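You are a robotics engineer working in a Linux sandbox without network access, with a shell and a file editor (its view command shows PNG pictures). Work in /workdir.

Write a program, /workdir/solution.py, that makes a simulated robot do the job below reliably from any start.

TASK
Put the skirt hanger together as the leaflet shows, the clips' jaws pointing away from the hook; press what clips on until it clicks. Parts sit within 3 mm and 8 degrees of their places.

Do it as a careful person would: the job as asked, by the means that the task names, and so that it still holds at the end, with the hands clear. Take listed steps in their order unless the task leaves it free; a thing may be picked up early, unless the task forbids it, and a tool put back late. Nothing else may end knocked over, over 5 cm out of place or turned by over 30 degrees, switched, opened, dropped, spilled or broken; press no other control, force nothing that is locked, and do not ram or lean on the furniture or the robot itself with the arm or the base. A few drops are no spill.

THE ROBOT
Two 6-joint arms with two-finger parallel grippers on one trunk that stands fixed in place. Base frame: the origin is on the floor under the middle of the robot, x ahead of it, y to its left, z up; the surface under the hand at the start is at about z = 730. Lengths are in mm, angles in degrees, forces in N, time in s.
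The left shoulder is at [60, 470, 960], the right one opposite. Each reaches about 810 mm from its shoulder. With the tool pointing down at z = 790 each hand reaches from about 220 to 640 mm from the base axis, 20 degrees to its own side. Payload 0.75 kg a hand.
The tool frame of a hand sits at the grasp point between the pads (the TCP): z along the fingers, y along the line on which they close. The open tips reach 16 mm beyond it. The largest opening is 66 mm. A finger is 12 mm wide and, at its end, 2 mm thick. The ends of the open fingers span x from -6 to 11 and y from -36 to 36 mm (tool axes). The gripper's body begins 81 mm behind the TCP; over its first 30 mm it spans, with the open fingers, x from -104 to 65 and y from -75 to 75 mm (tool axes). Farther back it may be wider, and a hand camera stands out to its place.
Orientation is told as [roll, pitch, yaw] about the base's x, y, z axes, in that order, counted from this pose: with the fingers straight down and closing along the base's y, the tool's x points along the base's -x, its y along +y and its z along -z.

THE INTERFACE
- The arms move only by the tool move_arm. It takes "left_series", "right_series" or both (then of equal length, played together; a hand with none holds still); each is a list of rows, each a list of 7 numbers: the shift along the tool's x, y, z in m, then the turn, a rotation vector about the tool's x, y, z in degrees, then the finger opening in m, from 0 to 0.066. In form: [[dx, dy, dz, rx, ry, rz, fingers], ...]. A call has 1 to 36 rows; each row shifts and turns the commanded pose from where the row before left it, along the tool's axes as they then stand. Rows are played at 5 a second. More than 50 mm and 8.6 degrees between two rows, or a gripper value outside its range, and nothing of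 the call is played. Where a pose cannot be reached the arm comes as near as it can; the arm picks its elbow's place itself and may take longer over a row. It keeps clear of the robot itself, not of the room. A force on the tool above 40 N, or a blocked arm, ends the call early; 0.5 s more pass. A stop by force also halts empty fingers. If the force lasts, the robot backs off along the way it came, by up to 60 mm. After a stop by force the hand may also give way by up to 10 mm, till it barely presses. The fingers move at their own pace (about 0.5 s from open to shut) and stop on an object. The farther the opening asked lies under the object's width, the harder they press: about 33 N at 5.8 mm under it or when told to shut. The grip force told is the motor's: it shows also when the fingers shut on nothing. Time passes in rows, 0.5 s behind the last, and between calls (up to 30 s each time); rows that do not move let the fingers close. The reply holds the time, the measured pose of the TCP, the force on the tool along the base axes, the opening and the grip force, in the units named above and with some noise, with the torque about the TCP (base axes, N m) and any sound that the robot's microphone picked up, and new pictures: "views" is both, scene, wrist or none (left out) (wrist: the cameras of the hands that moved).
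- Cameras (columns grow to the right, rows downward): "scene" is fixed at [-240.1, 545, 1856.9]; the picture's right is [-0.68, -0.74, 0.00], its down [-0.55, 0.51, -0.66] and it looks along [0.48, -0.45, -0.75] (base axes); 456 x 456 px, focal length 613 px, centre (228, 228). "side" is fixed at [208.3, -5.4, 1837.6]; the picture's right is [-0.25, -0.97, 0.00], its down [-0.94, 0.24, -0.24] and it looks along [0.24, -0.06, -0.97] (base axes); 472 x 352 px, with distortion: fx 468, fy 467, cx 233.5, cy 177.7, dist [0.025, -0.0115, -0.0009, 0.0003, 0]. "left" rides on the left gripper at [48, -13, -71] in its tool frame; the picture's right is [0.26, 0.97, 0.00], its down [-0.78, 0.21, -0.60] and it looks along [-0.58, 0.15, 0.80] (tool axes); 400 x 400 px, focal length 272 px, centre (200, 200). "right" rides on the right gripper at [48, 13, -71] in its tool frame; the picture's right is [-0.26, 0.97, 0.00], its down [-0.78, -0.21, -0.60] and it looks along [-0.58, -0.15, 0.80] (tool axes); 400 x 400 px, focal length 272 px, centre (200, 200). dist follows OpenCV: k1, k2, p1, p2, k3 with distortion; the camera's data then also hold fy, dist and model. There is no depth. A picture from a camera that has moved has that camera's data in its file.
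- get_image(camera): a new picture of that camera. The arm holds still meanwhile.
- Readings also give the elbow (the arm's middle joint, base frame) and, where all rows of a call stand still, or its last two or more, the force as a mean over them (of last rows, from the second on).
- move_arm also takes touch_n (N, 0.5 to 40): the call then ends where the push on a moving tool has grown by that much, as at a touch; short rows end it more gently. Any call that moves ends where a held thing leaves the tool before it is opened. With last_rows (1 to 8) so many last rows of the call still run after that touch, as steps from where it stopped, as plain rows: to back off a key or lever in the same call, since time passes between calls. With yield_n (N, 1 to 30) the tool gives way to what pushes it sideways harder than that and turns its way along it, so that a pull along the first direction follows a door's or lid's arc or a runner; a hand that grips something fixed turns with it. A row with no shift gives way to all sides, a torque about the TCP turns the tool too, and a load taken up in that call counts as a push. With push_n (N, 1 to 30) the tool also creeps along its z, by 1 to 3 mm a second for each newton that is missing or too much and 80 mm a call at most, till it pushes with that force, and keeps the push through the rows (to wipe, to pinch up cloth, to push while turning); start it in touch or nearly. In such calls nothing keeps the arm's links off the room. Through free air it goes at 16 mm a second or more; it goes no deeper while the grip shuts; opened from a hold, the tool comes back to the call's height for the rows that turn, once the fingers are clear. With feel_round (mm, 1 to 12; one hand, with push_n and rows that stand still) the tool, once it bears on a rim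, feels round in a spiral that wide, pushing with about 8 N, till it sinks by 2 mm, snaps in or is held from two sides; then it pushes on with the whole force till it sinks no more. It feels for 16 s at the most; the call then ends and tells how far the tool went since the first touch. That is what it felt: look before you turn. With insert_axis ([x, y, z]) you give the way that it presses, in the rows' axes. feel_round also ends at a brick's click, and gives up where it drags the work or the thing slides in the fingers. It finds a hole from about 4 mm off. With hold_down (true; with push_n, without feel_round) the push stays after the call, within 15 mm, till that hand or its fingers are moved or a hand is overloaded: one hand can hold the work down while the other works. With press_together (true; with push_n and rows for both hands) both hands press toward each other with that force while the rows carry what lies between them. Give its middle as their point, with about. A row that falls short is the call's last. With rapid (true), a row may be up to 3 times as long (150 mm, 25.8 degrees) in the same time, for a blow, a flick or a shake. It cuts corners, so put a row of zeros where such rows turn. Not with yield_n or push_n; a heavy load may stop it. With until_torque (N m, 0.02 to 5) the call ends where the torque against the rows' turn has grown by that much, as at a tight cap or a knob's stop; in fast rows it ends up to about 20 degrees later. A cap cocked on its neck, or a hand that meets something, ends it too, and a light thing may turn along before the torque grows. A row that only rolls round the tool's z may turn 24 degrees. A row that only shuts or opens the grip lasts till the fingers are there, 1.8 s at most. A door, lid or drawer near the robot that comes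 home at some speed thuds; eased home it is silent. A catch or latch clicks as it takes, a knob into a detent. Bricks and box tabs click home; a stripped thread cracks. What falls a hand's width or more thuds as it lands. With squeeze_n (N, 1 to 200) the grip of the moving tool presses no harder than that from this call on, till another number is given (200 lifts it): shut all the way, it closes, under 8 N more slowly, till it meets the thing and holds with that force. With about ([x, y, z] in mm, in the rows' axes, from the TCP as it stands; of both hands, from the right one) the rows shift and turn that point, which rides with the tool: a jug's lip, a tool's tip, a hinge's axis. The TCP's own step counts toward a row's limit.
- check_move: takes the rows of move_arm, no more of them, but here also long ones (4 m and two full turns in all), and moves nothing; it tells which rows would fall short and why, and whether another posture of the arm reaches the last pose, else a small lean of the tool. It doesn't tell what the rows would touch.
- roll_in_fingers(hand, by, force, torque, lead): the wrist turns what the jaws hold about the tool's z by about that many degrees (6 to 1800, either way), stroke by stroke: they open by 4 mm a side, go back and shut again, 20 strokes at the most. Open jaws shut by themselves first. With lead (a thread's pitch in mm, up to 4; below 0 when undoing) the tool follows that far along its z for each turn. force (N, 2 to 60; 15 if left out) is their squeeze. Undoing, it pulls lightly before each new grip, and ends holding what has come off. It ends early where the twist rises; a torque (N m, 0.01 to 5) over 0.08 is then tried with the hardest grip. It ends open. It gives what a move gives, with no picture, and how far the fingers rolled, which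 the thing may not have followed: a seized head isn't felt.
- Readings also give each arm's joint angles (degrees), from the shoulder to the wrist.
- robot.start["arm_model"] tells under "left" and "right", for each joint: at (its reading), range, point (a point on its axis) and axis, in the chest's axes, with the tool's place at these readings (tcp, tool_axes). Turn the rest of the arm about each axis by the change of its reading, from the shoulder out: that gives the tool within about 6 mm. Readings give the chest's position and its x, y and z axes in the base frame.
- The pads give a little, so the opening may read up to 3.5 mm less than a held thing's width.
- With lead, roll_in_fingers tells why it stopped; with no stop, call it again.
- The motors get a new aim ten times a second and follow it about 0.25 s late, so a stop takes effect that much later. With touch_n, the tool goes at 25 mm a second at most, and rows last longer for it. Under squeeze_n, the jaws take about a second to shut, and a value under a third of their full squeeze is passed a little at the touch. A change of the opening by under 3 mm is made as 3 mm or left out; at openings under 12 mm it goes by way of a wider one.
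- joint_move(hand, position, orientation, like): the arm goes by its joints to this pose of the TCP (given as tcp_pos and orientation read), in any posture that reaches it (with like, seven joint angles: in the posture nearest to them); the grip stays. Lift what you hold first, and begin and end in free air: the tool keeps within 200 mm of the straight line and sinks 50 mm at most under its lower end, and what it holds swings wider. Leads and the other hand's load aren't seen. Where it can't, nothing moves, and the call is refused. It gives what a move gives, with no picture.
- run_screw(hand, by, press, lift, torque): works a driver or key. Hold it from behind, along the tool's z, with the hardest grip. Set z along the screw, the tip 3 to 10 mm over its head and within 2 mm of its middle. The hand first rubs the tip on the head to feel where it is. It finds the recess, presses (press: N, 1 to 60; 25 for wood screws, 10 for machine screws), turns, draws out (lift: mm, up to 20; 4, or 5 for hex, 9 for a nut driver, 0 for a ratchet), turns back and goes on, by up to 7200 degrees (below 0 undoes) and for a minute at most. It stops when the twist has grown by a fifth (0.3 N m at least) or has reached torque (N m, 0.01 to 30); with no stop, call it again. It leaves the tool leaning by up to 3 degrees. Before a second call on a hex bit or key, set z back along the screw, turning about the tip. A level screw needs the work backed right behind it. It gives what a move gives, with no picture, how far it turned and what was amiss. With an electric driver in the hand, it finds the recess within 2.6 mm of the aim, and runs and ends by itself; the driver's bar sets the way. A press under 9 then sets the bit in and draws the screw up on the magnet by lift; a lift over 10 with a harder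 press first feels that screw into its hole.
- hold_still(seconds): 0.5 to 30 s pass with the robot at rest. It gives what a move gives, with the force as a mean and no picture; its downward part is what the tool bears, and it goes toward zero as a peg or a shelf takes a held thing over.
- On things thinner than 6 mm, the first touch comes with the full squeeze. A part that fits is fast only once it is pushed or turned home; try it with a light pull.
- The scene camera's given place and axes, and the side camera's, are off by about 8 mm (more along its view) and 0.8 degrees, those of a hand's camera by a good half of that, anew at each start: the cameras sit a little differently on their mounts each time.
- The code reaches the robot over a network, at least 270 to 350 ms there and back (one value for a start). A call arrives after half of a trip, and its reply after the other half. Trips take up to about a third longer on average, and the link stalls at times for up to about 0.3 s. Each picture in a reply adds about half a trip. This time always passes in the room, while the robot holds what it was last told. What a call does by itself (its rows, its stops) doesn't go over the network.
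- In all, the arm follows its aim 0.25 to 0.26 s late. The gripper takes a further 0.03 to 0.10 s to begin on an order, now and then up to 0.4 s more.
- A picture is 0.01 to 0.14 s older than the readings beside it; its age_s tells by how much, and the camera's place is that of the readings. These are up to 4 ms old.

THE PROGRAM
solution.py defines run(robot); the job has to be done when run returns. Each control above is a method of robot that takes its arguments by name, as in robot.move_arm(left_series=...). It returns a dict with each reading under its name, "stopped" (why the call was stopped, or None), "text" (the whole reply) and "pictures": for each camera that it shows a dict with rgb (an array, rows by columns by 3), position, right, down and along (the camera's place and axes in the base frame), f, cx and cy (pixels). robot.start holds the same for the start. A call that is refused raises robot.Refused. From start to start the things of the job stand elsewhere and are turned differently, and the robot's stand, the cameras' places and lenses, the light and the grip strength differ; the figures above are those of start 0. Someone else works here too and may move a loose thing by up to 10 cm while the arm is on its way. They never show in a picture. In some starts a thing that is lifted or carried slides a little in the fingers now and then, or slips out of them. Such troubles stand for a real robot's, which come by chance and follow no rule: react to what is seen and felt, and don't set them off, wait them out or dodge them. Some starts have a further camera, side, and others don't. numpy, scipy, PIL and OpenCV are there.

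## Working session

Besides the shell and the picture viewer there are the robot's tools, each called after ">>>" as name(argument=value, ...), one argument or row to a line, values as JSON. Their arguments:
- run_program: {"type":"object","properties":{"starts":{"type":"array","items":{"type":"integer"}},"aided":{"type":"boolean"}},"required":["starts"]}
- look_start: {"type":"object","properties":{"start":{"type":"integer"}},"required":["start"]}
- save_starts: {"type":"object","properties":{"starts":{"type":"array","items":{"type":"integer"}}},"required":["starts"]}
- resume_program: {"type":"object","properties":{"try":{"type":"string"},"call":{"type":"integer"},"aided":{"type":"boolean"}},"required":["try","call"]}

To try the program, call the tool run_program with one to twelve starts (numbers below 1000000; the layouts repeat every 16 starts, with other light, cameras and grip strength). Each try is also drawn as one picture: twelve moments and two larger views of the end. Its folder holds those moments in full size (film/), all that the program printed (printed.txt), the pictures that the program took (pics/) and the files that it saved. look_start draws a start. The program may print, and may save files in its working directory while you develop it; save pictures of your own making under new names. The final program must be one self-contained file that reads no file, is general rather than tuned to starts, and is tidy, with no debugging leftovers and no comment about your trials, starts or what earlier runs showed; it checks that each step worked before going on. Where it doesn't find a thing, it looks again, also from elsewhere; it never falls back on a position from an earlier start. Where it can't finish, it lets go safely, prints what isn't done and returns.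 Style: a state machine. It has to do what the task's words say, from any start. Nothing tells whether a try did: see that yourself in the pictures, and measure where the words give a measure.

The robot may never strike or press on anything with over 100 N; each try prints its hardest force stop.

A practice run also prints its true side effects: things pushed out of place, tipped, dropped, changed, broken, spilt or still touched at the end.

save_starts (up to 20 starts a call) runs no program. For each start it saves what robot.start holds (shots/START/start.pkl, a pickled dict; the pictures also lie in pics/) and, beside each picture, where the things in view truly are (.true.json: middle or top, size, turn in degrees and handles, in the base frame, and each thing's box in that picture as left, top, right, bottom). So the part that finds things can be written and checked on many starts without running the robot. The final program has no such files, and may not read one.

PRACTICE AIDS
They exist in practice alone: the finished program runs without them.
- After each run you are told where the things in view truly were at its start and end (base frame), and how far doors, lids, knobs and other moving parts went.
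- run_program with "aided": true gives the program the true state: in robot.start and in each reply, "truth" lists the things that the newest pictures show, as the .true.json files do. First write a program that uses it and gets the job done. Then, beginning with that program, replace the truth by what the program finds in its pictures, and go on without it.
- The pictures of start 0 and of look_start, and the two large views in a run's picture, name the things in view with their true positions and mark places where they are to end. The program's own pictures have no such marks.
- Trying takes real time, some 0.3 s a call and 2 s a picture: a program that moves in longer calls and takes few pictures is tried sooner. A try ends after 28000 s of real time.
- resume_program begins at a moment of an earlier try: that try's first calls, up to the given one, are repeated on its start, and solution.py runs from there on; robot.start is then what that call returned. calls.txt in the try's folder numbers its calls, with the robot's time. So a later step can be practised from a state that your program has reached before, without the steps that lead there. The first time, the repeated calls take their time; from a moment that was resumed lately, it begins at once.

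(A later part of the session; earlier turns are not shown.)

>>> run_program(
  starts=[0,3,7,8],
  aided=true,
)

```text
start 0: the program ran to its end; ended at 171 s after 53 calls; force stops 0; side effects: none; picture: runs/021_start0/film.png
truly, at the start (base frame, mm): hanger frame middle [410.0, -50.0, 741.0], turned -90.0 degrees; clip bar middle [450.0, 180.0, 748.0], turned 0.0 degrees; clip bar middle [450.0, 223.0, 748.0], turned 0.0 degrees; clip bar middle [450.0, 266.0, 748.0], turned 0.0 degrees; side strip middle [450.0, 310.0, 747.0], turned -90.0 degrees; side strip middle [450.0, 356.0, 747.0], turned -90.0 degrees; skirt clip middle [335.0, -321.0, 745.0], turned -86.0 degrees; skirt clip middle [335.0, -394.0, 745.0], turned -95.0 degrees; skirt clip middle [335.0, -470.0, 745.0], turned -88.0 degrees; skirt clip middle [413.0, -321.0, 745.0], turned -86.0 degrees; skirt clip middle [413.0, -394.0, 745.0], turned -95.0 degrees; skirt clip middle [413.0, -470.0, 745.0], turned -88.0 degrees; hanger hook middle [534.0, -340.0, 746.0], turned -90.0 degrees; head plate middle [472.0, -455.0, 739.0], turned -90.0 degrees; size marker middle [523.0, -455.0, 743.0], turned -90.0 degrees; corner cap middle [575.0, -425.0, 742.0], turned 0.0 degrees
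truly, at the end (base frame, mm): hanger frame middle [385.0, -83.0, 741.0], turned -90.0 degrees; clip bar middle [450.0, 180.0, 748.0], turned 0.0 degrees; clip bar middle [450.0, 223.0, 748.0], turned 0.0 degrees; clip bar middle [450.0, 266.0, 748.0], turned 0.0 degrees; side strip middle [450.0, 310.0, 747.0], turned -90.0 degrees; side strip middle [450.0, 356.0, 747.0], turned -90.0 degrees; skirt clip middle [335.0, -321.0, 745.0], turned -86.0 degrees; skirt clip middle [335.0, -394.0, 745.0], turned -95.0 degrees; skirt clip middle [335.0, -470.0, 745.0], turned -88.0 degrees; skirt clip middle [413.0, -321.0, 745.0], turned -86.0 degrees; skirt clip middle [413.0, -394.0, 745.0], turned -95.0 degrees; skirt clip middle [413.0, -470.0, 745.0], turned -88.0 degrees; hanger hook middle [534.0, -340.0, 746.0], turned -90.0 degrees; head plate middle [472.0, -455.0, 739.0], turned -90.0 degrees; size marker middle [523.0, -455.0, 743.0], turned -90.0 degrees; corner cap middle [575.0, -425.0, 742.0], turned 0.0 degrees

start 3: the program ran to its end; ended at 195 s after 56 calls; force stops 0; side effects: none; picture: runs/021_start3/film.png
truly, at the start (base frame, mm): hanger frame middle [399.0, -101.0, 741.0], turned -87.0 degrees; clip bar middle [450.0, 180.0, 748.0], turned 0.0 degrees; clip bar middle [450.0, 223.0, 748.0], turned 0.0 degrees; clip bar middle [450.0, 266.0, 748.0], turned 0.0 degrees; side strip middle [450.0, 310.0, 747.0], turned -90.0 degrees; side strip middle [450.0, 356.0, 747.0], turned -90.0 degrees; skirt clip middle [335.0, -321.0, 745.0], turned -86.0 degrees; skirt clip middle [335.0, -394.0, 745.0], turned -95.0 degrees; skirt clip middle [335.0, -470.0, 745.0], turned -88.0 degrees; skirt clip middle [413.0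, -321.0, 745.0], turned -86.0 degrees; skirt clip middle [413.0, -394.0, 745.0], turned -95.0 degrees; skirt clip middle [413.0, -470.0, 745.0], turned -88.0 degrees; hanger hook middle [534.0, -340.0, 746.0], turned -90.0 degrees; head plate middle [472.0, -455.0, 739.0], turned -90.0 degrees; size marker middle [523.0, -455.0, 743.0], turned -90.0 degrees; corner cap middle [575.0, -425.0, 742.0], turned 0.0 degrees
truly, at the end (base frame, mm): hanger frame middle [377.0, -91.0, 741.0], turned -89.0 degrees; clip bar middle [450.0, 180.0, 748.0], turned 0.0 degrees; clip bar middle [450.0, 223.0, 748.0], turned 0.0 degrees; clip bar middle [450.0, 266.0, 748.0], turned 0.0 degrees; side strip middle [450.0, 310.0, 747.0], turned -90.0 degrees; side strip middle [450.0, 356.0, 747.0], turned -90.0 degrees; skirt clip middle [335.0, -321.0, 745.0], turned -86.0 degrees; skirt clip middle [335.0, -394.0, 745.0], turned -95.0 degrees; skirt clip middle [335.0, -470.0, 745.0], turned -88.0 degrees; skirt clip middle [413.0, -321.0, 745.0], turned -86.0 degrees; skirt clip middle [413.0, -394.0, 745.0], turned -95.0 degrees; skirt clip middle [413.0, -470.0, 745.0], turned -88.0 degrees; hanger hook middle [534.0, -340.0, 746.0], turned -90.0 degrees; head plate middle [472.0, -455.0, 739.0], turned -90.0 degrees; size marker middle [523.0, -455.0, 743.0], turned -90.0 degrees; corner cap middle [575.0, -425.0, 742.0], turned 0.0 degrees

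start 7: the program ran to its end; ended at 224 s after 63 calls; force stops 0; side effects: none; picture: runs/021_start7/film.png
truly, at the start (base frame, mm): hanger frame middle [511.0, -78.0, 741.0], turned 97.0 degrees; clip bar middle [450.0, 180.0, 748.0], turned 0.0 degrees; clip bar middle [450.0, 223.0, 748.0], turned 0.0 degrees; clip bar middle [450.0, 266.0, 748.0], turned 0.0 degrees; side strip middle [450.0, 310.0, 747.0], turned -90.0 degrees; side strip middle [450.0, 356.0, 747.0], turned -90.0 degrees; skirt clip middle [335.0, -321.0, 745.0], turned -86.0 degrees; skirt clip middle [335.0, -394.0, 745.0], turned -95.0 degrees; skirt clip middle [335.0, -470.0, 745.0], turned -88.0 degrees; skirt clip middle [411.0, -322.0, 745.0], turned 108.0 degrees; skirt clip middle [411.0, -412.0, 745.0], turned -83.0 degrees; skirt clip middle [413.0, -470.0, 745.0], turned -88.0 degrees; hanger hook middle [534.0, -340.0, 746.0], turned -90.0 degrees; head plate middle [472.0, -455.0, 739.0], turned -90.0 degrees; size marker middle [523.0, -455.0, 743.0], turned -90.0 degrees; corner cap middle [637.0, -506.0, 737.0], turned 12.0 degrees
truly, at the end (base frame, mm): hanger frame middle [437.0, -84.0, 741.0], turned -88.0 degrees; clip bar middle [450.0, 180.0, 748.0], turned 0.0 degrees; clip bar middle [450.0, 223.0, 748.0], turned 0.0 degrees; clip bar middle [450.0, 266.0, 748.0], turned 0.0 degrees; side strip middle [450.0, 310.0, 747.0], turned -90.0 degrees; side strip middle [450.0, 356.0, 747.0], turned -90.0 degrees; skirt clip middle [335.0, -321.0, 745.0], turned -86.0 degrees; skirt clip middle [335.0, -394.0, 745.0], turned -95.0 degrees; skirt clip middle [335.0, -470.0, 745.0], turned -88.0 degrees; skirt clip middle [411.0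, -322.0, 745.0], turned 108.0 degrees; skirt clip middle [411.0, -412.0, 745.0], turned -83.0 degrees; skirt clip middle [413.0, -470.0, 745.0], turned -88.0 degrees; hanger hook middle [534.0, -340.0, 746.0], turned -90.0 degrees; head plate middle [472.0, -455.0, 739.0], turned -90.0 degrees; size marker middle [523.0, -455.0, 743.0], turned -90.0 degrees; corner cap middle [637.0, -506.0, 737.0], turned 12.0 degrees

start 8: the program ran to its end; ended at 202 s after 55 calls; force stops 0; side effects: none; picture: runs/021_start8/film.png
truly, at the start (base frame, mm): hanger frame middle [399.0, -151.0, 741.0], turned 169.0 degrees; clip bar middle [400.0, 80.0, 748.0], turned 0.0 degrees; clip bar middle [400.0, 123.0, 748.0], turned 0.0 degrees; clip bar middle [400.0, 166.0, 748.0], turned 0.0 degrees; side strip middle [400.0, 210.0, 747.0], turned -90.0 degrees; side strip middle [400.0, 256.0, 747.0], turned -90.0 degrees; skirt clip middle [285.0, -421.0, 745.0], turned -86.0 degrees; skirt clip middle [285.0, -494.0, 745.0], turned -95.0 degrees; skirt clip middle [285.0, -570.0, 745.0], turned -88.0 degrees; skirt clip middle [359.0, -435.0, 745.0], turned 12.0 degrees; skirt clip middle [363.0, -494.0, 745.0], turned -95.0 degrees; skirt clip middle [363.0, -570.0, 745.0], turned -88.0 degrees; hanger hook middle [484.0, -440.0, 746.0], turned -90.0 degrees; head plate middle [422.0, -555.0, 739.0], turned -90.0 degrees; size marker middle [473.0, -555.0, 743.0], turned -90.0 degrees; corner cap middle [525.0, -525.0, 742.0], turned 0.0 degrees
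truly, at the end (base frame, mm): hanger frame middle [380.0, -127.0, 741.0], turned -90.0 degrees; clip bar middle [400.0, 80.0, 748.0], turned 0.0 degrees; clip bar middle [400.0, 123.0, 748.0], turned 0.0 degrees; clip bar middle [400.0, 166.0, 748.0], turned 0.0 degrees; side strip middle [400.0, 210.0, 747.0], turned -90.0 degrees; side strip middle [400.0, 256.0, 747.0], turned -90.0 degrees; skirt clip middle [285.0, -421.0, 745.0], turned -86.0 degrees; skirt clip middle [285.0, -494.0, 745.0], turned -95.0 degrees; skirt clip middle [285.0, -570.0, 745.0], turned -88.0 degrees; skirt clip middle [359.0, -435.0, 745.0], turned 12.0 degrees; skirt clip middle [363.0, -494.0, 745.0], turned -95.0 degrees; skirt clip middle [363.0, -570.0, 745.0], turned -88.0 degrees; hanger hook middle [484.0, -440.0, 746.0], turned -90.0 degrees; head plate middle [422.0, -555.0, 739.0], turned -90.0 degrees; size marker middle [473.0, -555.0, 743.0], turned -90.0 degrees; corner cap middle [525.0, -525.0, 742.0], turned 0.0 degrees
```

```bash
cd /workdir && for r in runs/021*; do echo $r; grep -E "sound|errors|MARK|Trace|Error|STOP|move_arm|frame \(" $r/out.txt | cut -c1-250; done
```

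```text
runs/021_start0
#34 frame (400.9 -43.1 730.0 y-89.4 t0.0) [{'name': 'hanger frame', 'centre': [410.0, -50.0, 741.0], 'size': [292.0, 197.0, 22.0], 'yaw': -90.0, 'tilt': 0, 'foot_top_z': [730.0, 751.0]}]
#45 frame (375.0 -77.9 730.0 y-89.4 t0.0) [{'name': 'hanger frame', 'centre': [383.0, -85.0, 741.0], 'size': [292.0, 197.0, 22.0], 'yaw': -90.0, 'tilt': 0, 'foot_top_z': [730.0, 751.0]}]
#45 MARK a
#45 errors [-0.16  0.33  0.06 -1.13  3.   -0.21 -3.2   2.2   2.27  0.16  0.09  0.01 -0.28] [-0.54 -0.15 -0.31  3.68  1.83 -2.03  0.7   0.84 -0.41 -0.23 -0.15 -0.04 -1.3 ]
#47 sound right [ 461.74 -147.    737.8 ] 1.39 [-7.1 -5.4  9.3]
#50 sound right [ 320.74 -148.53  730.  ] 0.27 [-6.3 -7.7 21.1]
#52      t=170.2 move_arm   {'right hand out of reach, approached as far as the arm can': 'row 6 (row 6: the arm would meet the other arm; short by 31.0 mm and 1.0 degrees)'}
#52 Traceback (most recent call last):
    B.sound(R,p)
  File "solution.py", line 934, in sound
runs/021_start3
#35 frame (398.5 -100.0 730.0 y-86.8 t0.0) [{'name': 'hanger frame', 'centre': [399.0, -101.0, 741.0], 'size': [292.0, 197.0, 22.0], 'yaw': -87.0, 'tilt': 0, 'foot_top_z': [730.0, 751.0]}]
#45 frame (373.5 -93.7 730.0 y-89.5 t0.0) [{'name': 'hanger frame', 'centre': [372.0, -95.0, 741.0], 'size': [292.0, 197.0, 22.0], 'yaw': -89.0, 'tilt': 0, 'foot_top_z': [730.0, 751.0]}]
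#45 MARK a
#45 errors [-0.18 -0.32 -0.02  1.51 -0.72 -5.32 -1.38  1.95  0.12  0.29  0.09  0.12  1.36] [ 0.05 -0.25 -0.07 -0.73  0.65  1.9  -0.09  2.17 -0.63 -0.15  0.19  0.04 -2.  ]
#47 sound right [ 460.1  -162.95  737.8 ] 2.45 [-6.1 -7.6 12.3]
#50 sound right [ 319.11 -164.2   730.  ] 1.63 [-3.3 -3.1 22.2]
#53 sound right [372.86 -23.72 730.  ] 6.06 [ -4.1 -22.6  16.5]
#55      t=194.4 move_arm   {'right hand out of reach, approached as far as the arm can': 'row 4 (row 4: the arm would meet the other arm; short by 25.0 mm and 2.0 degrees)'}
#55 Traceback (most recent call last):
    B.sound(R,p)
  File "solution.py", line 934, in sound
runs/021_start7
#36 frame (506.5 -81.4 730.0 y96.1 t0.0) [{'name': 'hanger frame', 'centre': [511.0, -78.0, 741.0], 'size': [292.0, 197.0, 22.0], 'yaw': 97.0, 'tilt': 0, 'foot_top_z': [730.0, 751.0]}]
#46 frame (372.9 -86.6 730.0 y-90.1 t0.0) [{'name': 'hanger frame', 'centre': [379.0, -85.0, 741.0], 'size': [292.0, 197.0, 22.0], 'yaw': -90.0, 'tilt': 0, 'foot_top_z': [730.0, 751.0]}]
#55 frame (372.6 -95.2 730.0 y-89.7 t0.0) [{'name': 'hanger frame', 'centre': [378.0, -94.0, 741.0], 'size': [292.0, 197.0, 22.0], 'yaw': -89.0, 'tilt': 0, 'foot_top_z': [730.0, 751.0]}]
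#55 MARK a
#55 errors [ 0.28 -0.3   0.02  0.91 -0.69  1.38 -2.68  0.97 -0.46  0.16  0.12 -0.03 -0.6 ] [-0.02  0.6  -0.27 -2.56  3.61  2.6   1.72  2.71  6.75 -0.02  0.52  0.07 -2.11]
#57 sound right [ 459.04 -164.65  737.8 ] -5.04 [-10.2  -8.8   8.2]
#60 sound right [ 318.04 -165.52  730.  ] 3.05 [-3.8 -3.2 20.8]
#62      t=223.5 move_arm   {'right hand out of reach, approached as far as the arm can': 'row 7 (row 7: the arm would meet the other arm; short by 25.0 mm and 1.0 degrees)'}
#62 Traceback (most recent call last):
    B.sound(R,p)
  File "solution.py", line 934, in sound
runs/021_start8
#34 frame (396.2 -147.8 730.0 y168.9 t0.0) [{'name': 'hanger frame', 'centre': [399.0, -151.0, 741.0], 'size': [292.0, 197.0, 22.0], 'yaw': 169.0, 'tilt': 0, 'foot_top_z': [730.0, 751.0]}]
#43 frame (372.6 -128.4 730.0 y-90.1 t0.0) [{'name': 'hanger frame', 'centre': [377.0, -129.0, 741.0], 'size': [292.0, 197.0, 22.0], 'yaw': -90.0, 'tilt': 0, 'foot_top_z': [730.0, 751.0]}]
#43 MARK a
#43 errors [-0.32  0.54 -0.34 -0.65  3.26 -3.6   2.96  1.23  2.8   0.04  0.2   0.08 -2.11] [ 1.35  0.55 -0.38 -2.93 -0.1  -3.59 -1.87  2.73  1.44 -0.16  0.15 -0.08 -0.2 ]
#45 sound right [ 458.43 -198.63  737.8 ] -0.1 [-7.3 -5.5 14.2]
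#48 sound right [ 317.43 -198.28  730.  ] 0.48 [ -9.1 -10.7  25.7]
#51 sound right [372.78 -58.42 730.  ] 0.04 [-13.4 -15.1  17. ]
#54 sound right [317.85 -28.28 730.  ] 0.18 [-0.3  1.6 13.4]
#55 Traceback (most recent call last):
    B.sound(R,p)
  File "solution.py", line 934, in sound
```

```bash
cd /workdir && ls -la src tools exp && wc -l src/*.py && cat tools/build.sh && cat src/a_geom.py src/b_shapes.py
```

```text
exp:
total 72
drwxr-xr-x  2 agent agent 4096 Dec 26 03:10 .
drwxr-xr-x 11 agent agent 4096 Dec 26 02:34 ..
-rw-r--r--  1 agent agent 1218 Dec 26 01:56 e1.py
-rw-r--r--  1 agent agent 2936 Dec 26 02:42 e10.py
-rw-r--r--  1 agent agent 1173 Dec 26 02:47 e11.py
-rw-r--r--  1 agent agent 1451 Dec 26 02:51 e12.py
-rw-r--r--  1 agent agent  589 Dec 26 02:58 e13.py
-rw-r--r--  1 agent agent 1504 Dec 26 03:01 e14.py
-rw-r--r--  1 agent agent  668 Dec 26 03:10 e15.py
-rw-r--r--  1 agent agent 2061 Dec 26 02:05 e2.py
-rw-r--r--  1 agent agent  895 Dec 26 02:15 e3.py
-rw-r--r--  1 agent agent  830 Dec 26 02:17 e4.py
-rw-r--r--  1 agent agent 1165 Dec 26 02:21 e5.py
-rw-r--r--  1 agent agent 1896 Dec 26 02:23 e6.py
-rw-r--r--  1 agent agent 2633 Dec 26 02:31 e7.py
-rw-r--r--  1 agent agent 3360 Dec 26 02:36 e8.py
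-rw-r--r--  1 agent agent 2469 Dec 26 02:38 e9.py
-rw-r--r--  1 agent agent 1884 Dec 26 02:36 prep.py

src:
total 68
drwxr-xr-x  2 agent agent  4096 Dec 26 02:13 .
drwxr-xr-x 11 agent agent  4096 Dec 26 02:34 ..
-rw-r--r--  1 agent agent  2284 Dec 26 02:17 a_geom.py
-rw-r--r--  1 agent agent  5040 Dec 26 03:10 b_shapes.py
-rw-r--r--  1 agent agent  3955 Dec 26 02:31 c_parts.py
-rw-r--r--  1 agent agent 12999 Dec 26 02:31 d_vision.py
-rw-r--r--  1 agent agent 12809 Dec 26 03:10 e_arm.py
-rw-r--r--  1 agent agent 10373 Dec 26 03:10 f_bench.py

tools:
total 148
drwxr-xr-x  2 agent agent  4096 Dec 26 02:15 .
drwxr-xr-x 11 agent agent  4096 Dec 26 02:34 ..
-rw-r--r--  1 agent agent 59090 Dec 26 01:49 ba.pkl
-rw-r--r--  1 agent agent  3209 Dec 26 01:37 base.py
-rwxr-xr-x  1 agent agent   321 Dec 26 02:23 build.sh
-rw-r--r--  1 agent agent  2606 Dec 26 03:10 dev.py
-rw-r--r--  1 agent agent  3654 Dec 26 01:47 geo.py
-rw-r--r--  1 agent agent 47460 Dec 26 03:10 lib.py
-rw-r--r--  1 agent agent   810 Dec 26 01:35 mont.py
-rw-r--r--  1 agent agent  2008 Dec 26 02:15 see.py
-rw-r--r--  1 agent agent  7409 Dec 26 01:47 vis0.py
   95 src/a_geom.py
  102 src/b_shapes.py
  104 src/c_parts.py
  242 src/d_vision.py
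  280 src/e_arm.py
  203 src/f_bench.py
 1026 total
#!/bin/bash
# usage: build.sh [experiment file [mark file]]
cd /workdir
if [ -n "$1" ]; then cat src/*.py tools/dev.py exp/prep.py "$1" > solution.py; else cat src/*.py > solution.py; fi
if [ -n "$2" ]; then echo "STATE='$(base64 -w0 $2)'" >> solution.py; fi
cat src/*.py > tools/lib.py
python3 -m py_compile solution.py
"""Put the skirt hanger together as its leaflet shows.

Lengths are in mm, angles in degrees; a pose is a 4 x 4 matrix in the base frame.
"""
from collections import namedtuple
from itertools import product

import cv2
import numpy as np

# ---------------------------------------------------------------------------- geometry

UP = np.array([0.0, 0.0, 1.0])
HAND_DOWN = np.diag([-1.0, 1.0, -1.0])


def unit(v):
    return v / np.maximum(np.linalg.norm(v, axis=-1, keepdims=True), 1e-12)


def ramp(x, low, high):
    """0 at low, 1 at high, constant beyond them."""
    return np.clip((x - low) / (high - low), 0, 1)


def wrap(angle, period=360):
    return (angle + period / 2) % period - period / 2


def rot(vector):
    """The rotation matrix of a rotation vector."""
    return cv2.Rodrigues(np.radians(np.asarray(vector, float)))[0]


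def rotvec(R):
    """The rotation vector of a rotation matrix."""
    axis = np.array([R[2, 1] - R[1, 2], R[0, 2] - R[2, 0], R[1, 0] - R[0, 1]]) / 2
    sine, cosine = np.linalg.norm(axis), (np.trace(R) - 1) / 2
    if cosine < -0.999:
        return np.degrees(cv2.Rodrigues(np.ascontiguousarray(R))[0].ravel())
    return np.degrees(np.arctan2(sine, cosine)) * unit(axis)


def pose(place=(0, 0, 0), R=np.eye(3)):
    T = np.eye(4)
    T[:3, :3], T[:3, 3] = R, place
    return T


def flat(x, y, z, yaw=0.0):
    return pose((x, y, z), rot((0, 0, yaw)))


def twist(six):
    return pose(six[:3], rot(six[3:]))


def untwist(T):
    return np.r_[T[:3, 3], rotvec(T[:3, :3])]


def inv(T):
    return pose(-T[:3, :3].T @ T[:3, 3], T[:3, :3].T)


def act(T, points):
    return np.asarray(points, float) @ T[:3, :3].T + T[:3, 3]


def raised(T, height):
    return pose((0, 0, height)) @ T


def yaw_of(T):
    return np.degrees(np.arctan2(T[1, 0] - T[0, 1], T[0, 0] + T[1, 1]))


def tilt_of(T):
    return np.degrees(np.arccos(np.clip(T[2, 2], -1, 1)))


def levelled(T, z):
    return flat(T[0, 3], T[1, 3], z, yaw_of(T))


def apart(A, B):
    """The distance of two poses as seen from above."""
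    return np.linalg.norm(A[:2, 3] - B[:2, 3])


def hand(yaw, lean=0.0):
    """Tool axes with the fingers down, turned by yaw; lean swings the tips away from the camera."""
    return rot((0, 0, yaw)) @ rot((0, -lean, 0)) @ HAND_DOWN


# ---------------------------------------------------------------------------- shapes

WOOD, STEEL, PIN, BROWN, PINK, LABEL, YELLOW, DARK, RIB, HOLE, FINGER, GREEN = range(12)


def rectangle(x0, x1, y0, y1):
    return np.array([(x0, y0), (x1, y0), (x1, y1), (x0, y1)], float)


def arc(x, y, radius, count, start=0, stop=360):
    a = np.radians(np.linspace(start, stop, count, endpoint=stop - start != 360))
    radius = radius * 2 / (1 + np.cos((a[1] - a[0]) / 2))
    return np.c_[x + radius * np.cos(a), y + radius * np.sin(a)]


class Shape:
    """A rigid thing: points on its edges, which are sought in pictures, and convex blocks, which hide."""

    def __init__(self, step=2.0):
        self.step, self.rows, self.blocks = step, [], []

    def edge(self, a, b, face1, face2, stuff, radius=0.0, crisp=False):
        """An edge between two faces; a crisp one shows even where both faces do."""
        a, b = np.asarray(a, float), np.asarray(b, float)
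        length = np.linalg.norm(b - a)
        count = max(1, round(length / self.step))
        for f in (np.arange(count) + 0.5) / count:
            self.rows.append([*(a + f * (b - a)), *((b - a) / length), *face1, *face2,
                              radius, crisp, stuff, length / count])

    def wall(self, line, z0, z1, stuff, radius=0.0, crisp=False, closed=True, rim_only=False):
        """An upright wall along a line that has the material on its left."""
        ahead = unit(np.roll(line, -1, 0) - line)
        if not closed:
            ahead[-1] = ahead[-2]
        out = np.c_[ahead[:, 1], -ahead[:, 0], np.zeros(len(line))]
        before = np.roll(out, 1, 0)
        core = np.c_[line, np.zeros(len(line))] - radius * (out + before) / (1.001 + (out * before).sum(1))[:, None]
        low, high = UP * (z0 + radius), UP * (z1 - radius)
        for i in range(len(line) if closed else len(line) - 1):
            a, b = core[i], core[(i + 1) % len(line)]
            self.edge(a + high, b + high, UP, out[i], stuff, radius, crisp or rim_only)
            if not rim_only:
                self.edge(a + low, b + low, -UP, out[i], stuff, radius)
                if closed or i:
                    self.edge(a + low, a + high, before[i], out[i], stuff, radius)

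    def block(self, outline, z0, z1, stuff):
        ahead = unit(np.roll(outline, -1, 0) - outline)
        out = np.c_[ahead[:, 1], -ahead[:, 0], np.zeros(len(outline))]
        self.blocks.append((np.vstack([out, UP, -UP]), np.r_[(out[:, :2] * outline).sum(1), z1, -z0],
                            stuff, outline, z0, z1))

    def prism(self, outline, z0, z1, stuff, **style):
        self.wall(outline, z0, z1, stuff, **style)
        self.block(outline, z0, z1, stuff)

    def hole(self, x, y, radius, z):
        self.wall(arc(x, y, radius, 20)[::-1], 0, z, HOLE, rim_only=True)

    def add(self, other, T):
        """Take in another shape that lies level at the pose T."""
        rows = np.array(other.rows, float)
        rows[:, :12] = (rows[:, :12].reshape(-1, 3) @ T[:3, :3].T).reshape(-1, 12)
        rows[:, :3] += T[:3, 3]
        self.rows += rows.tolist()
        for _, _, stuff, outline, z0, z1 in other.blocks:
            self.block(outline @ T[:2, :2].T + T[:2, 3], z0 + T[2, 3], z1 + T[2, 3], stuff)
        return self.done()

    def done(self):
        rows = np.array(self.rows, float)
        self.points, self.along, self.face1, self.face2 = (rows[:, i:i + 3] for i in (0, 3, 6, 9))
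        self.radius, self.crisp, self.length = rows[:, 12], rows[:, 13] > 0, rows[:, 15]
        self.stuff = rows[:, 14].astype(int)
        return self

    def contour(self, eye):
        """Edge points as seen from eye, their outward sense, and which are outline and which crease."""
        sight = unit(eye - self.points)
        shows1, shows2 = (self.face1 * sight).sum(1) > 0, (self.face2 * sight).sum(1) > 0
        outline, crease = shows1 != shows2, shows1 & shows2 & self.crisp
        both = self.face1 + self.face2
        out = unit(np.cross(self.along, sight))
        out *= np.sign((out * np.where(outline[:, None], both, self.face2 - self.face1)).sum(1) + 1e-9)[:, None]
        points = self.points + self.radius[:, None] * np.where(outline[:, None], out, unit(both))
        return points, out, outline, crease

    def hides(self, eye, points, backed_by=None):
        """Which points lie behind a block, or in front of a block of the stuff backed_by."""
        hidden = np.zeros(len(points), bool)
        rays = points - eye
        reach = 1 - 1 / np.linalg.norm(rays, axis=1)
        for normals, offsets, stuff, *_ in self.blocks:
            slope = normals @ rays.T
            t = (offsets - normals @ eye)[:, None] / np.where(np.abs(slope) < 1e-9, 1e-9, slope)
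            enter, leave = np.where(slope < 0, t, -1e9).max(0), np.where(slope >= 0, t, 1e9).min(0)
            limit = reach if backed_by is None else np.where(backed_by == stuff, 9, reach)
            hidden |= (enter < leave) & (leave > 0) & (enter < limit)
        return hidden
```

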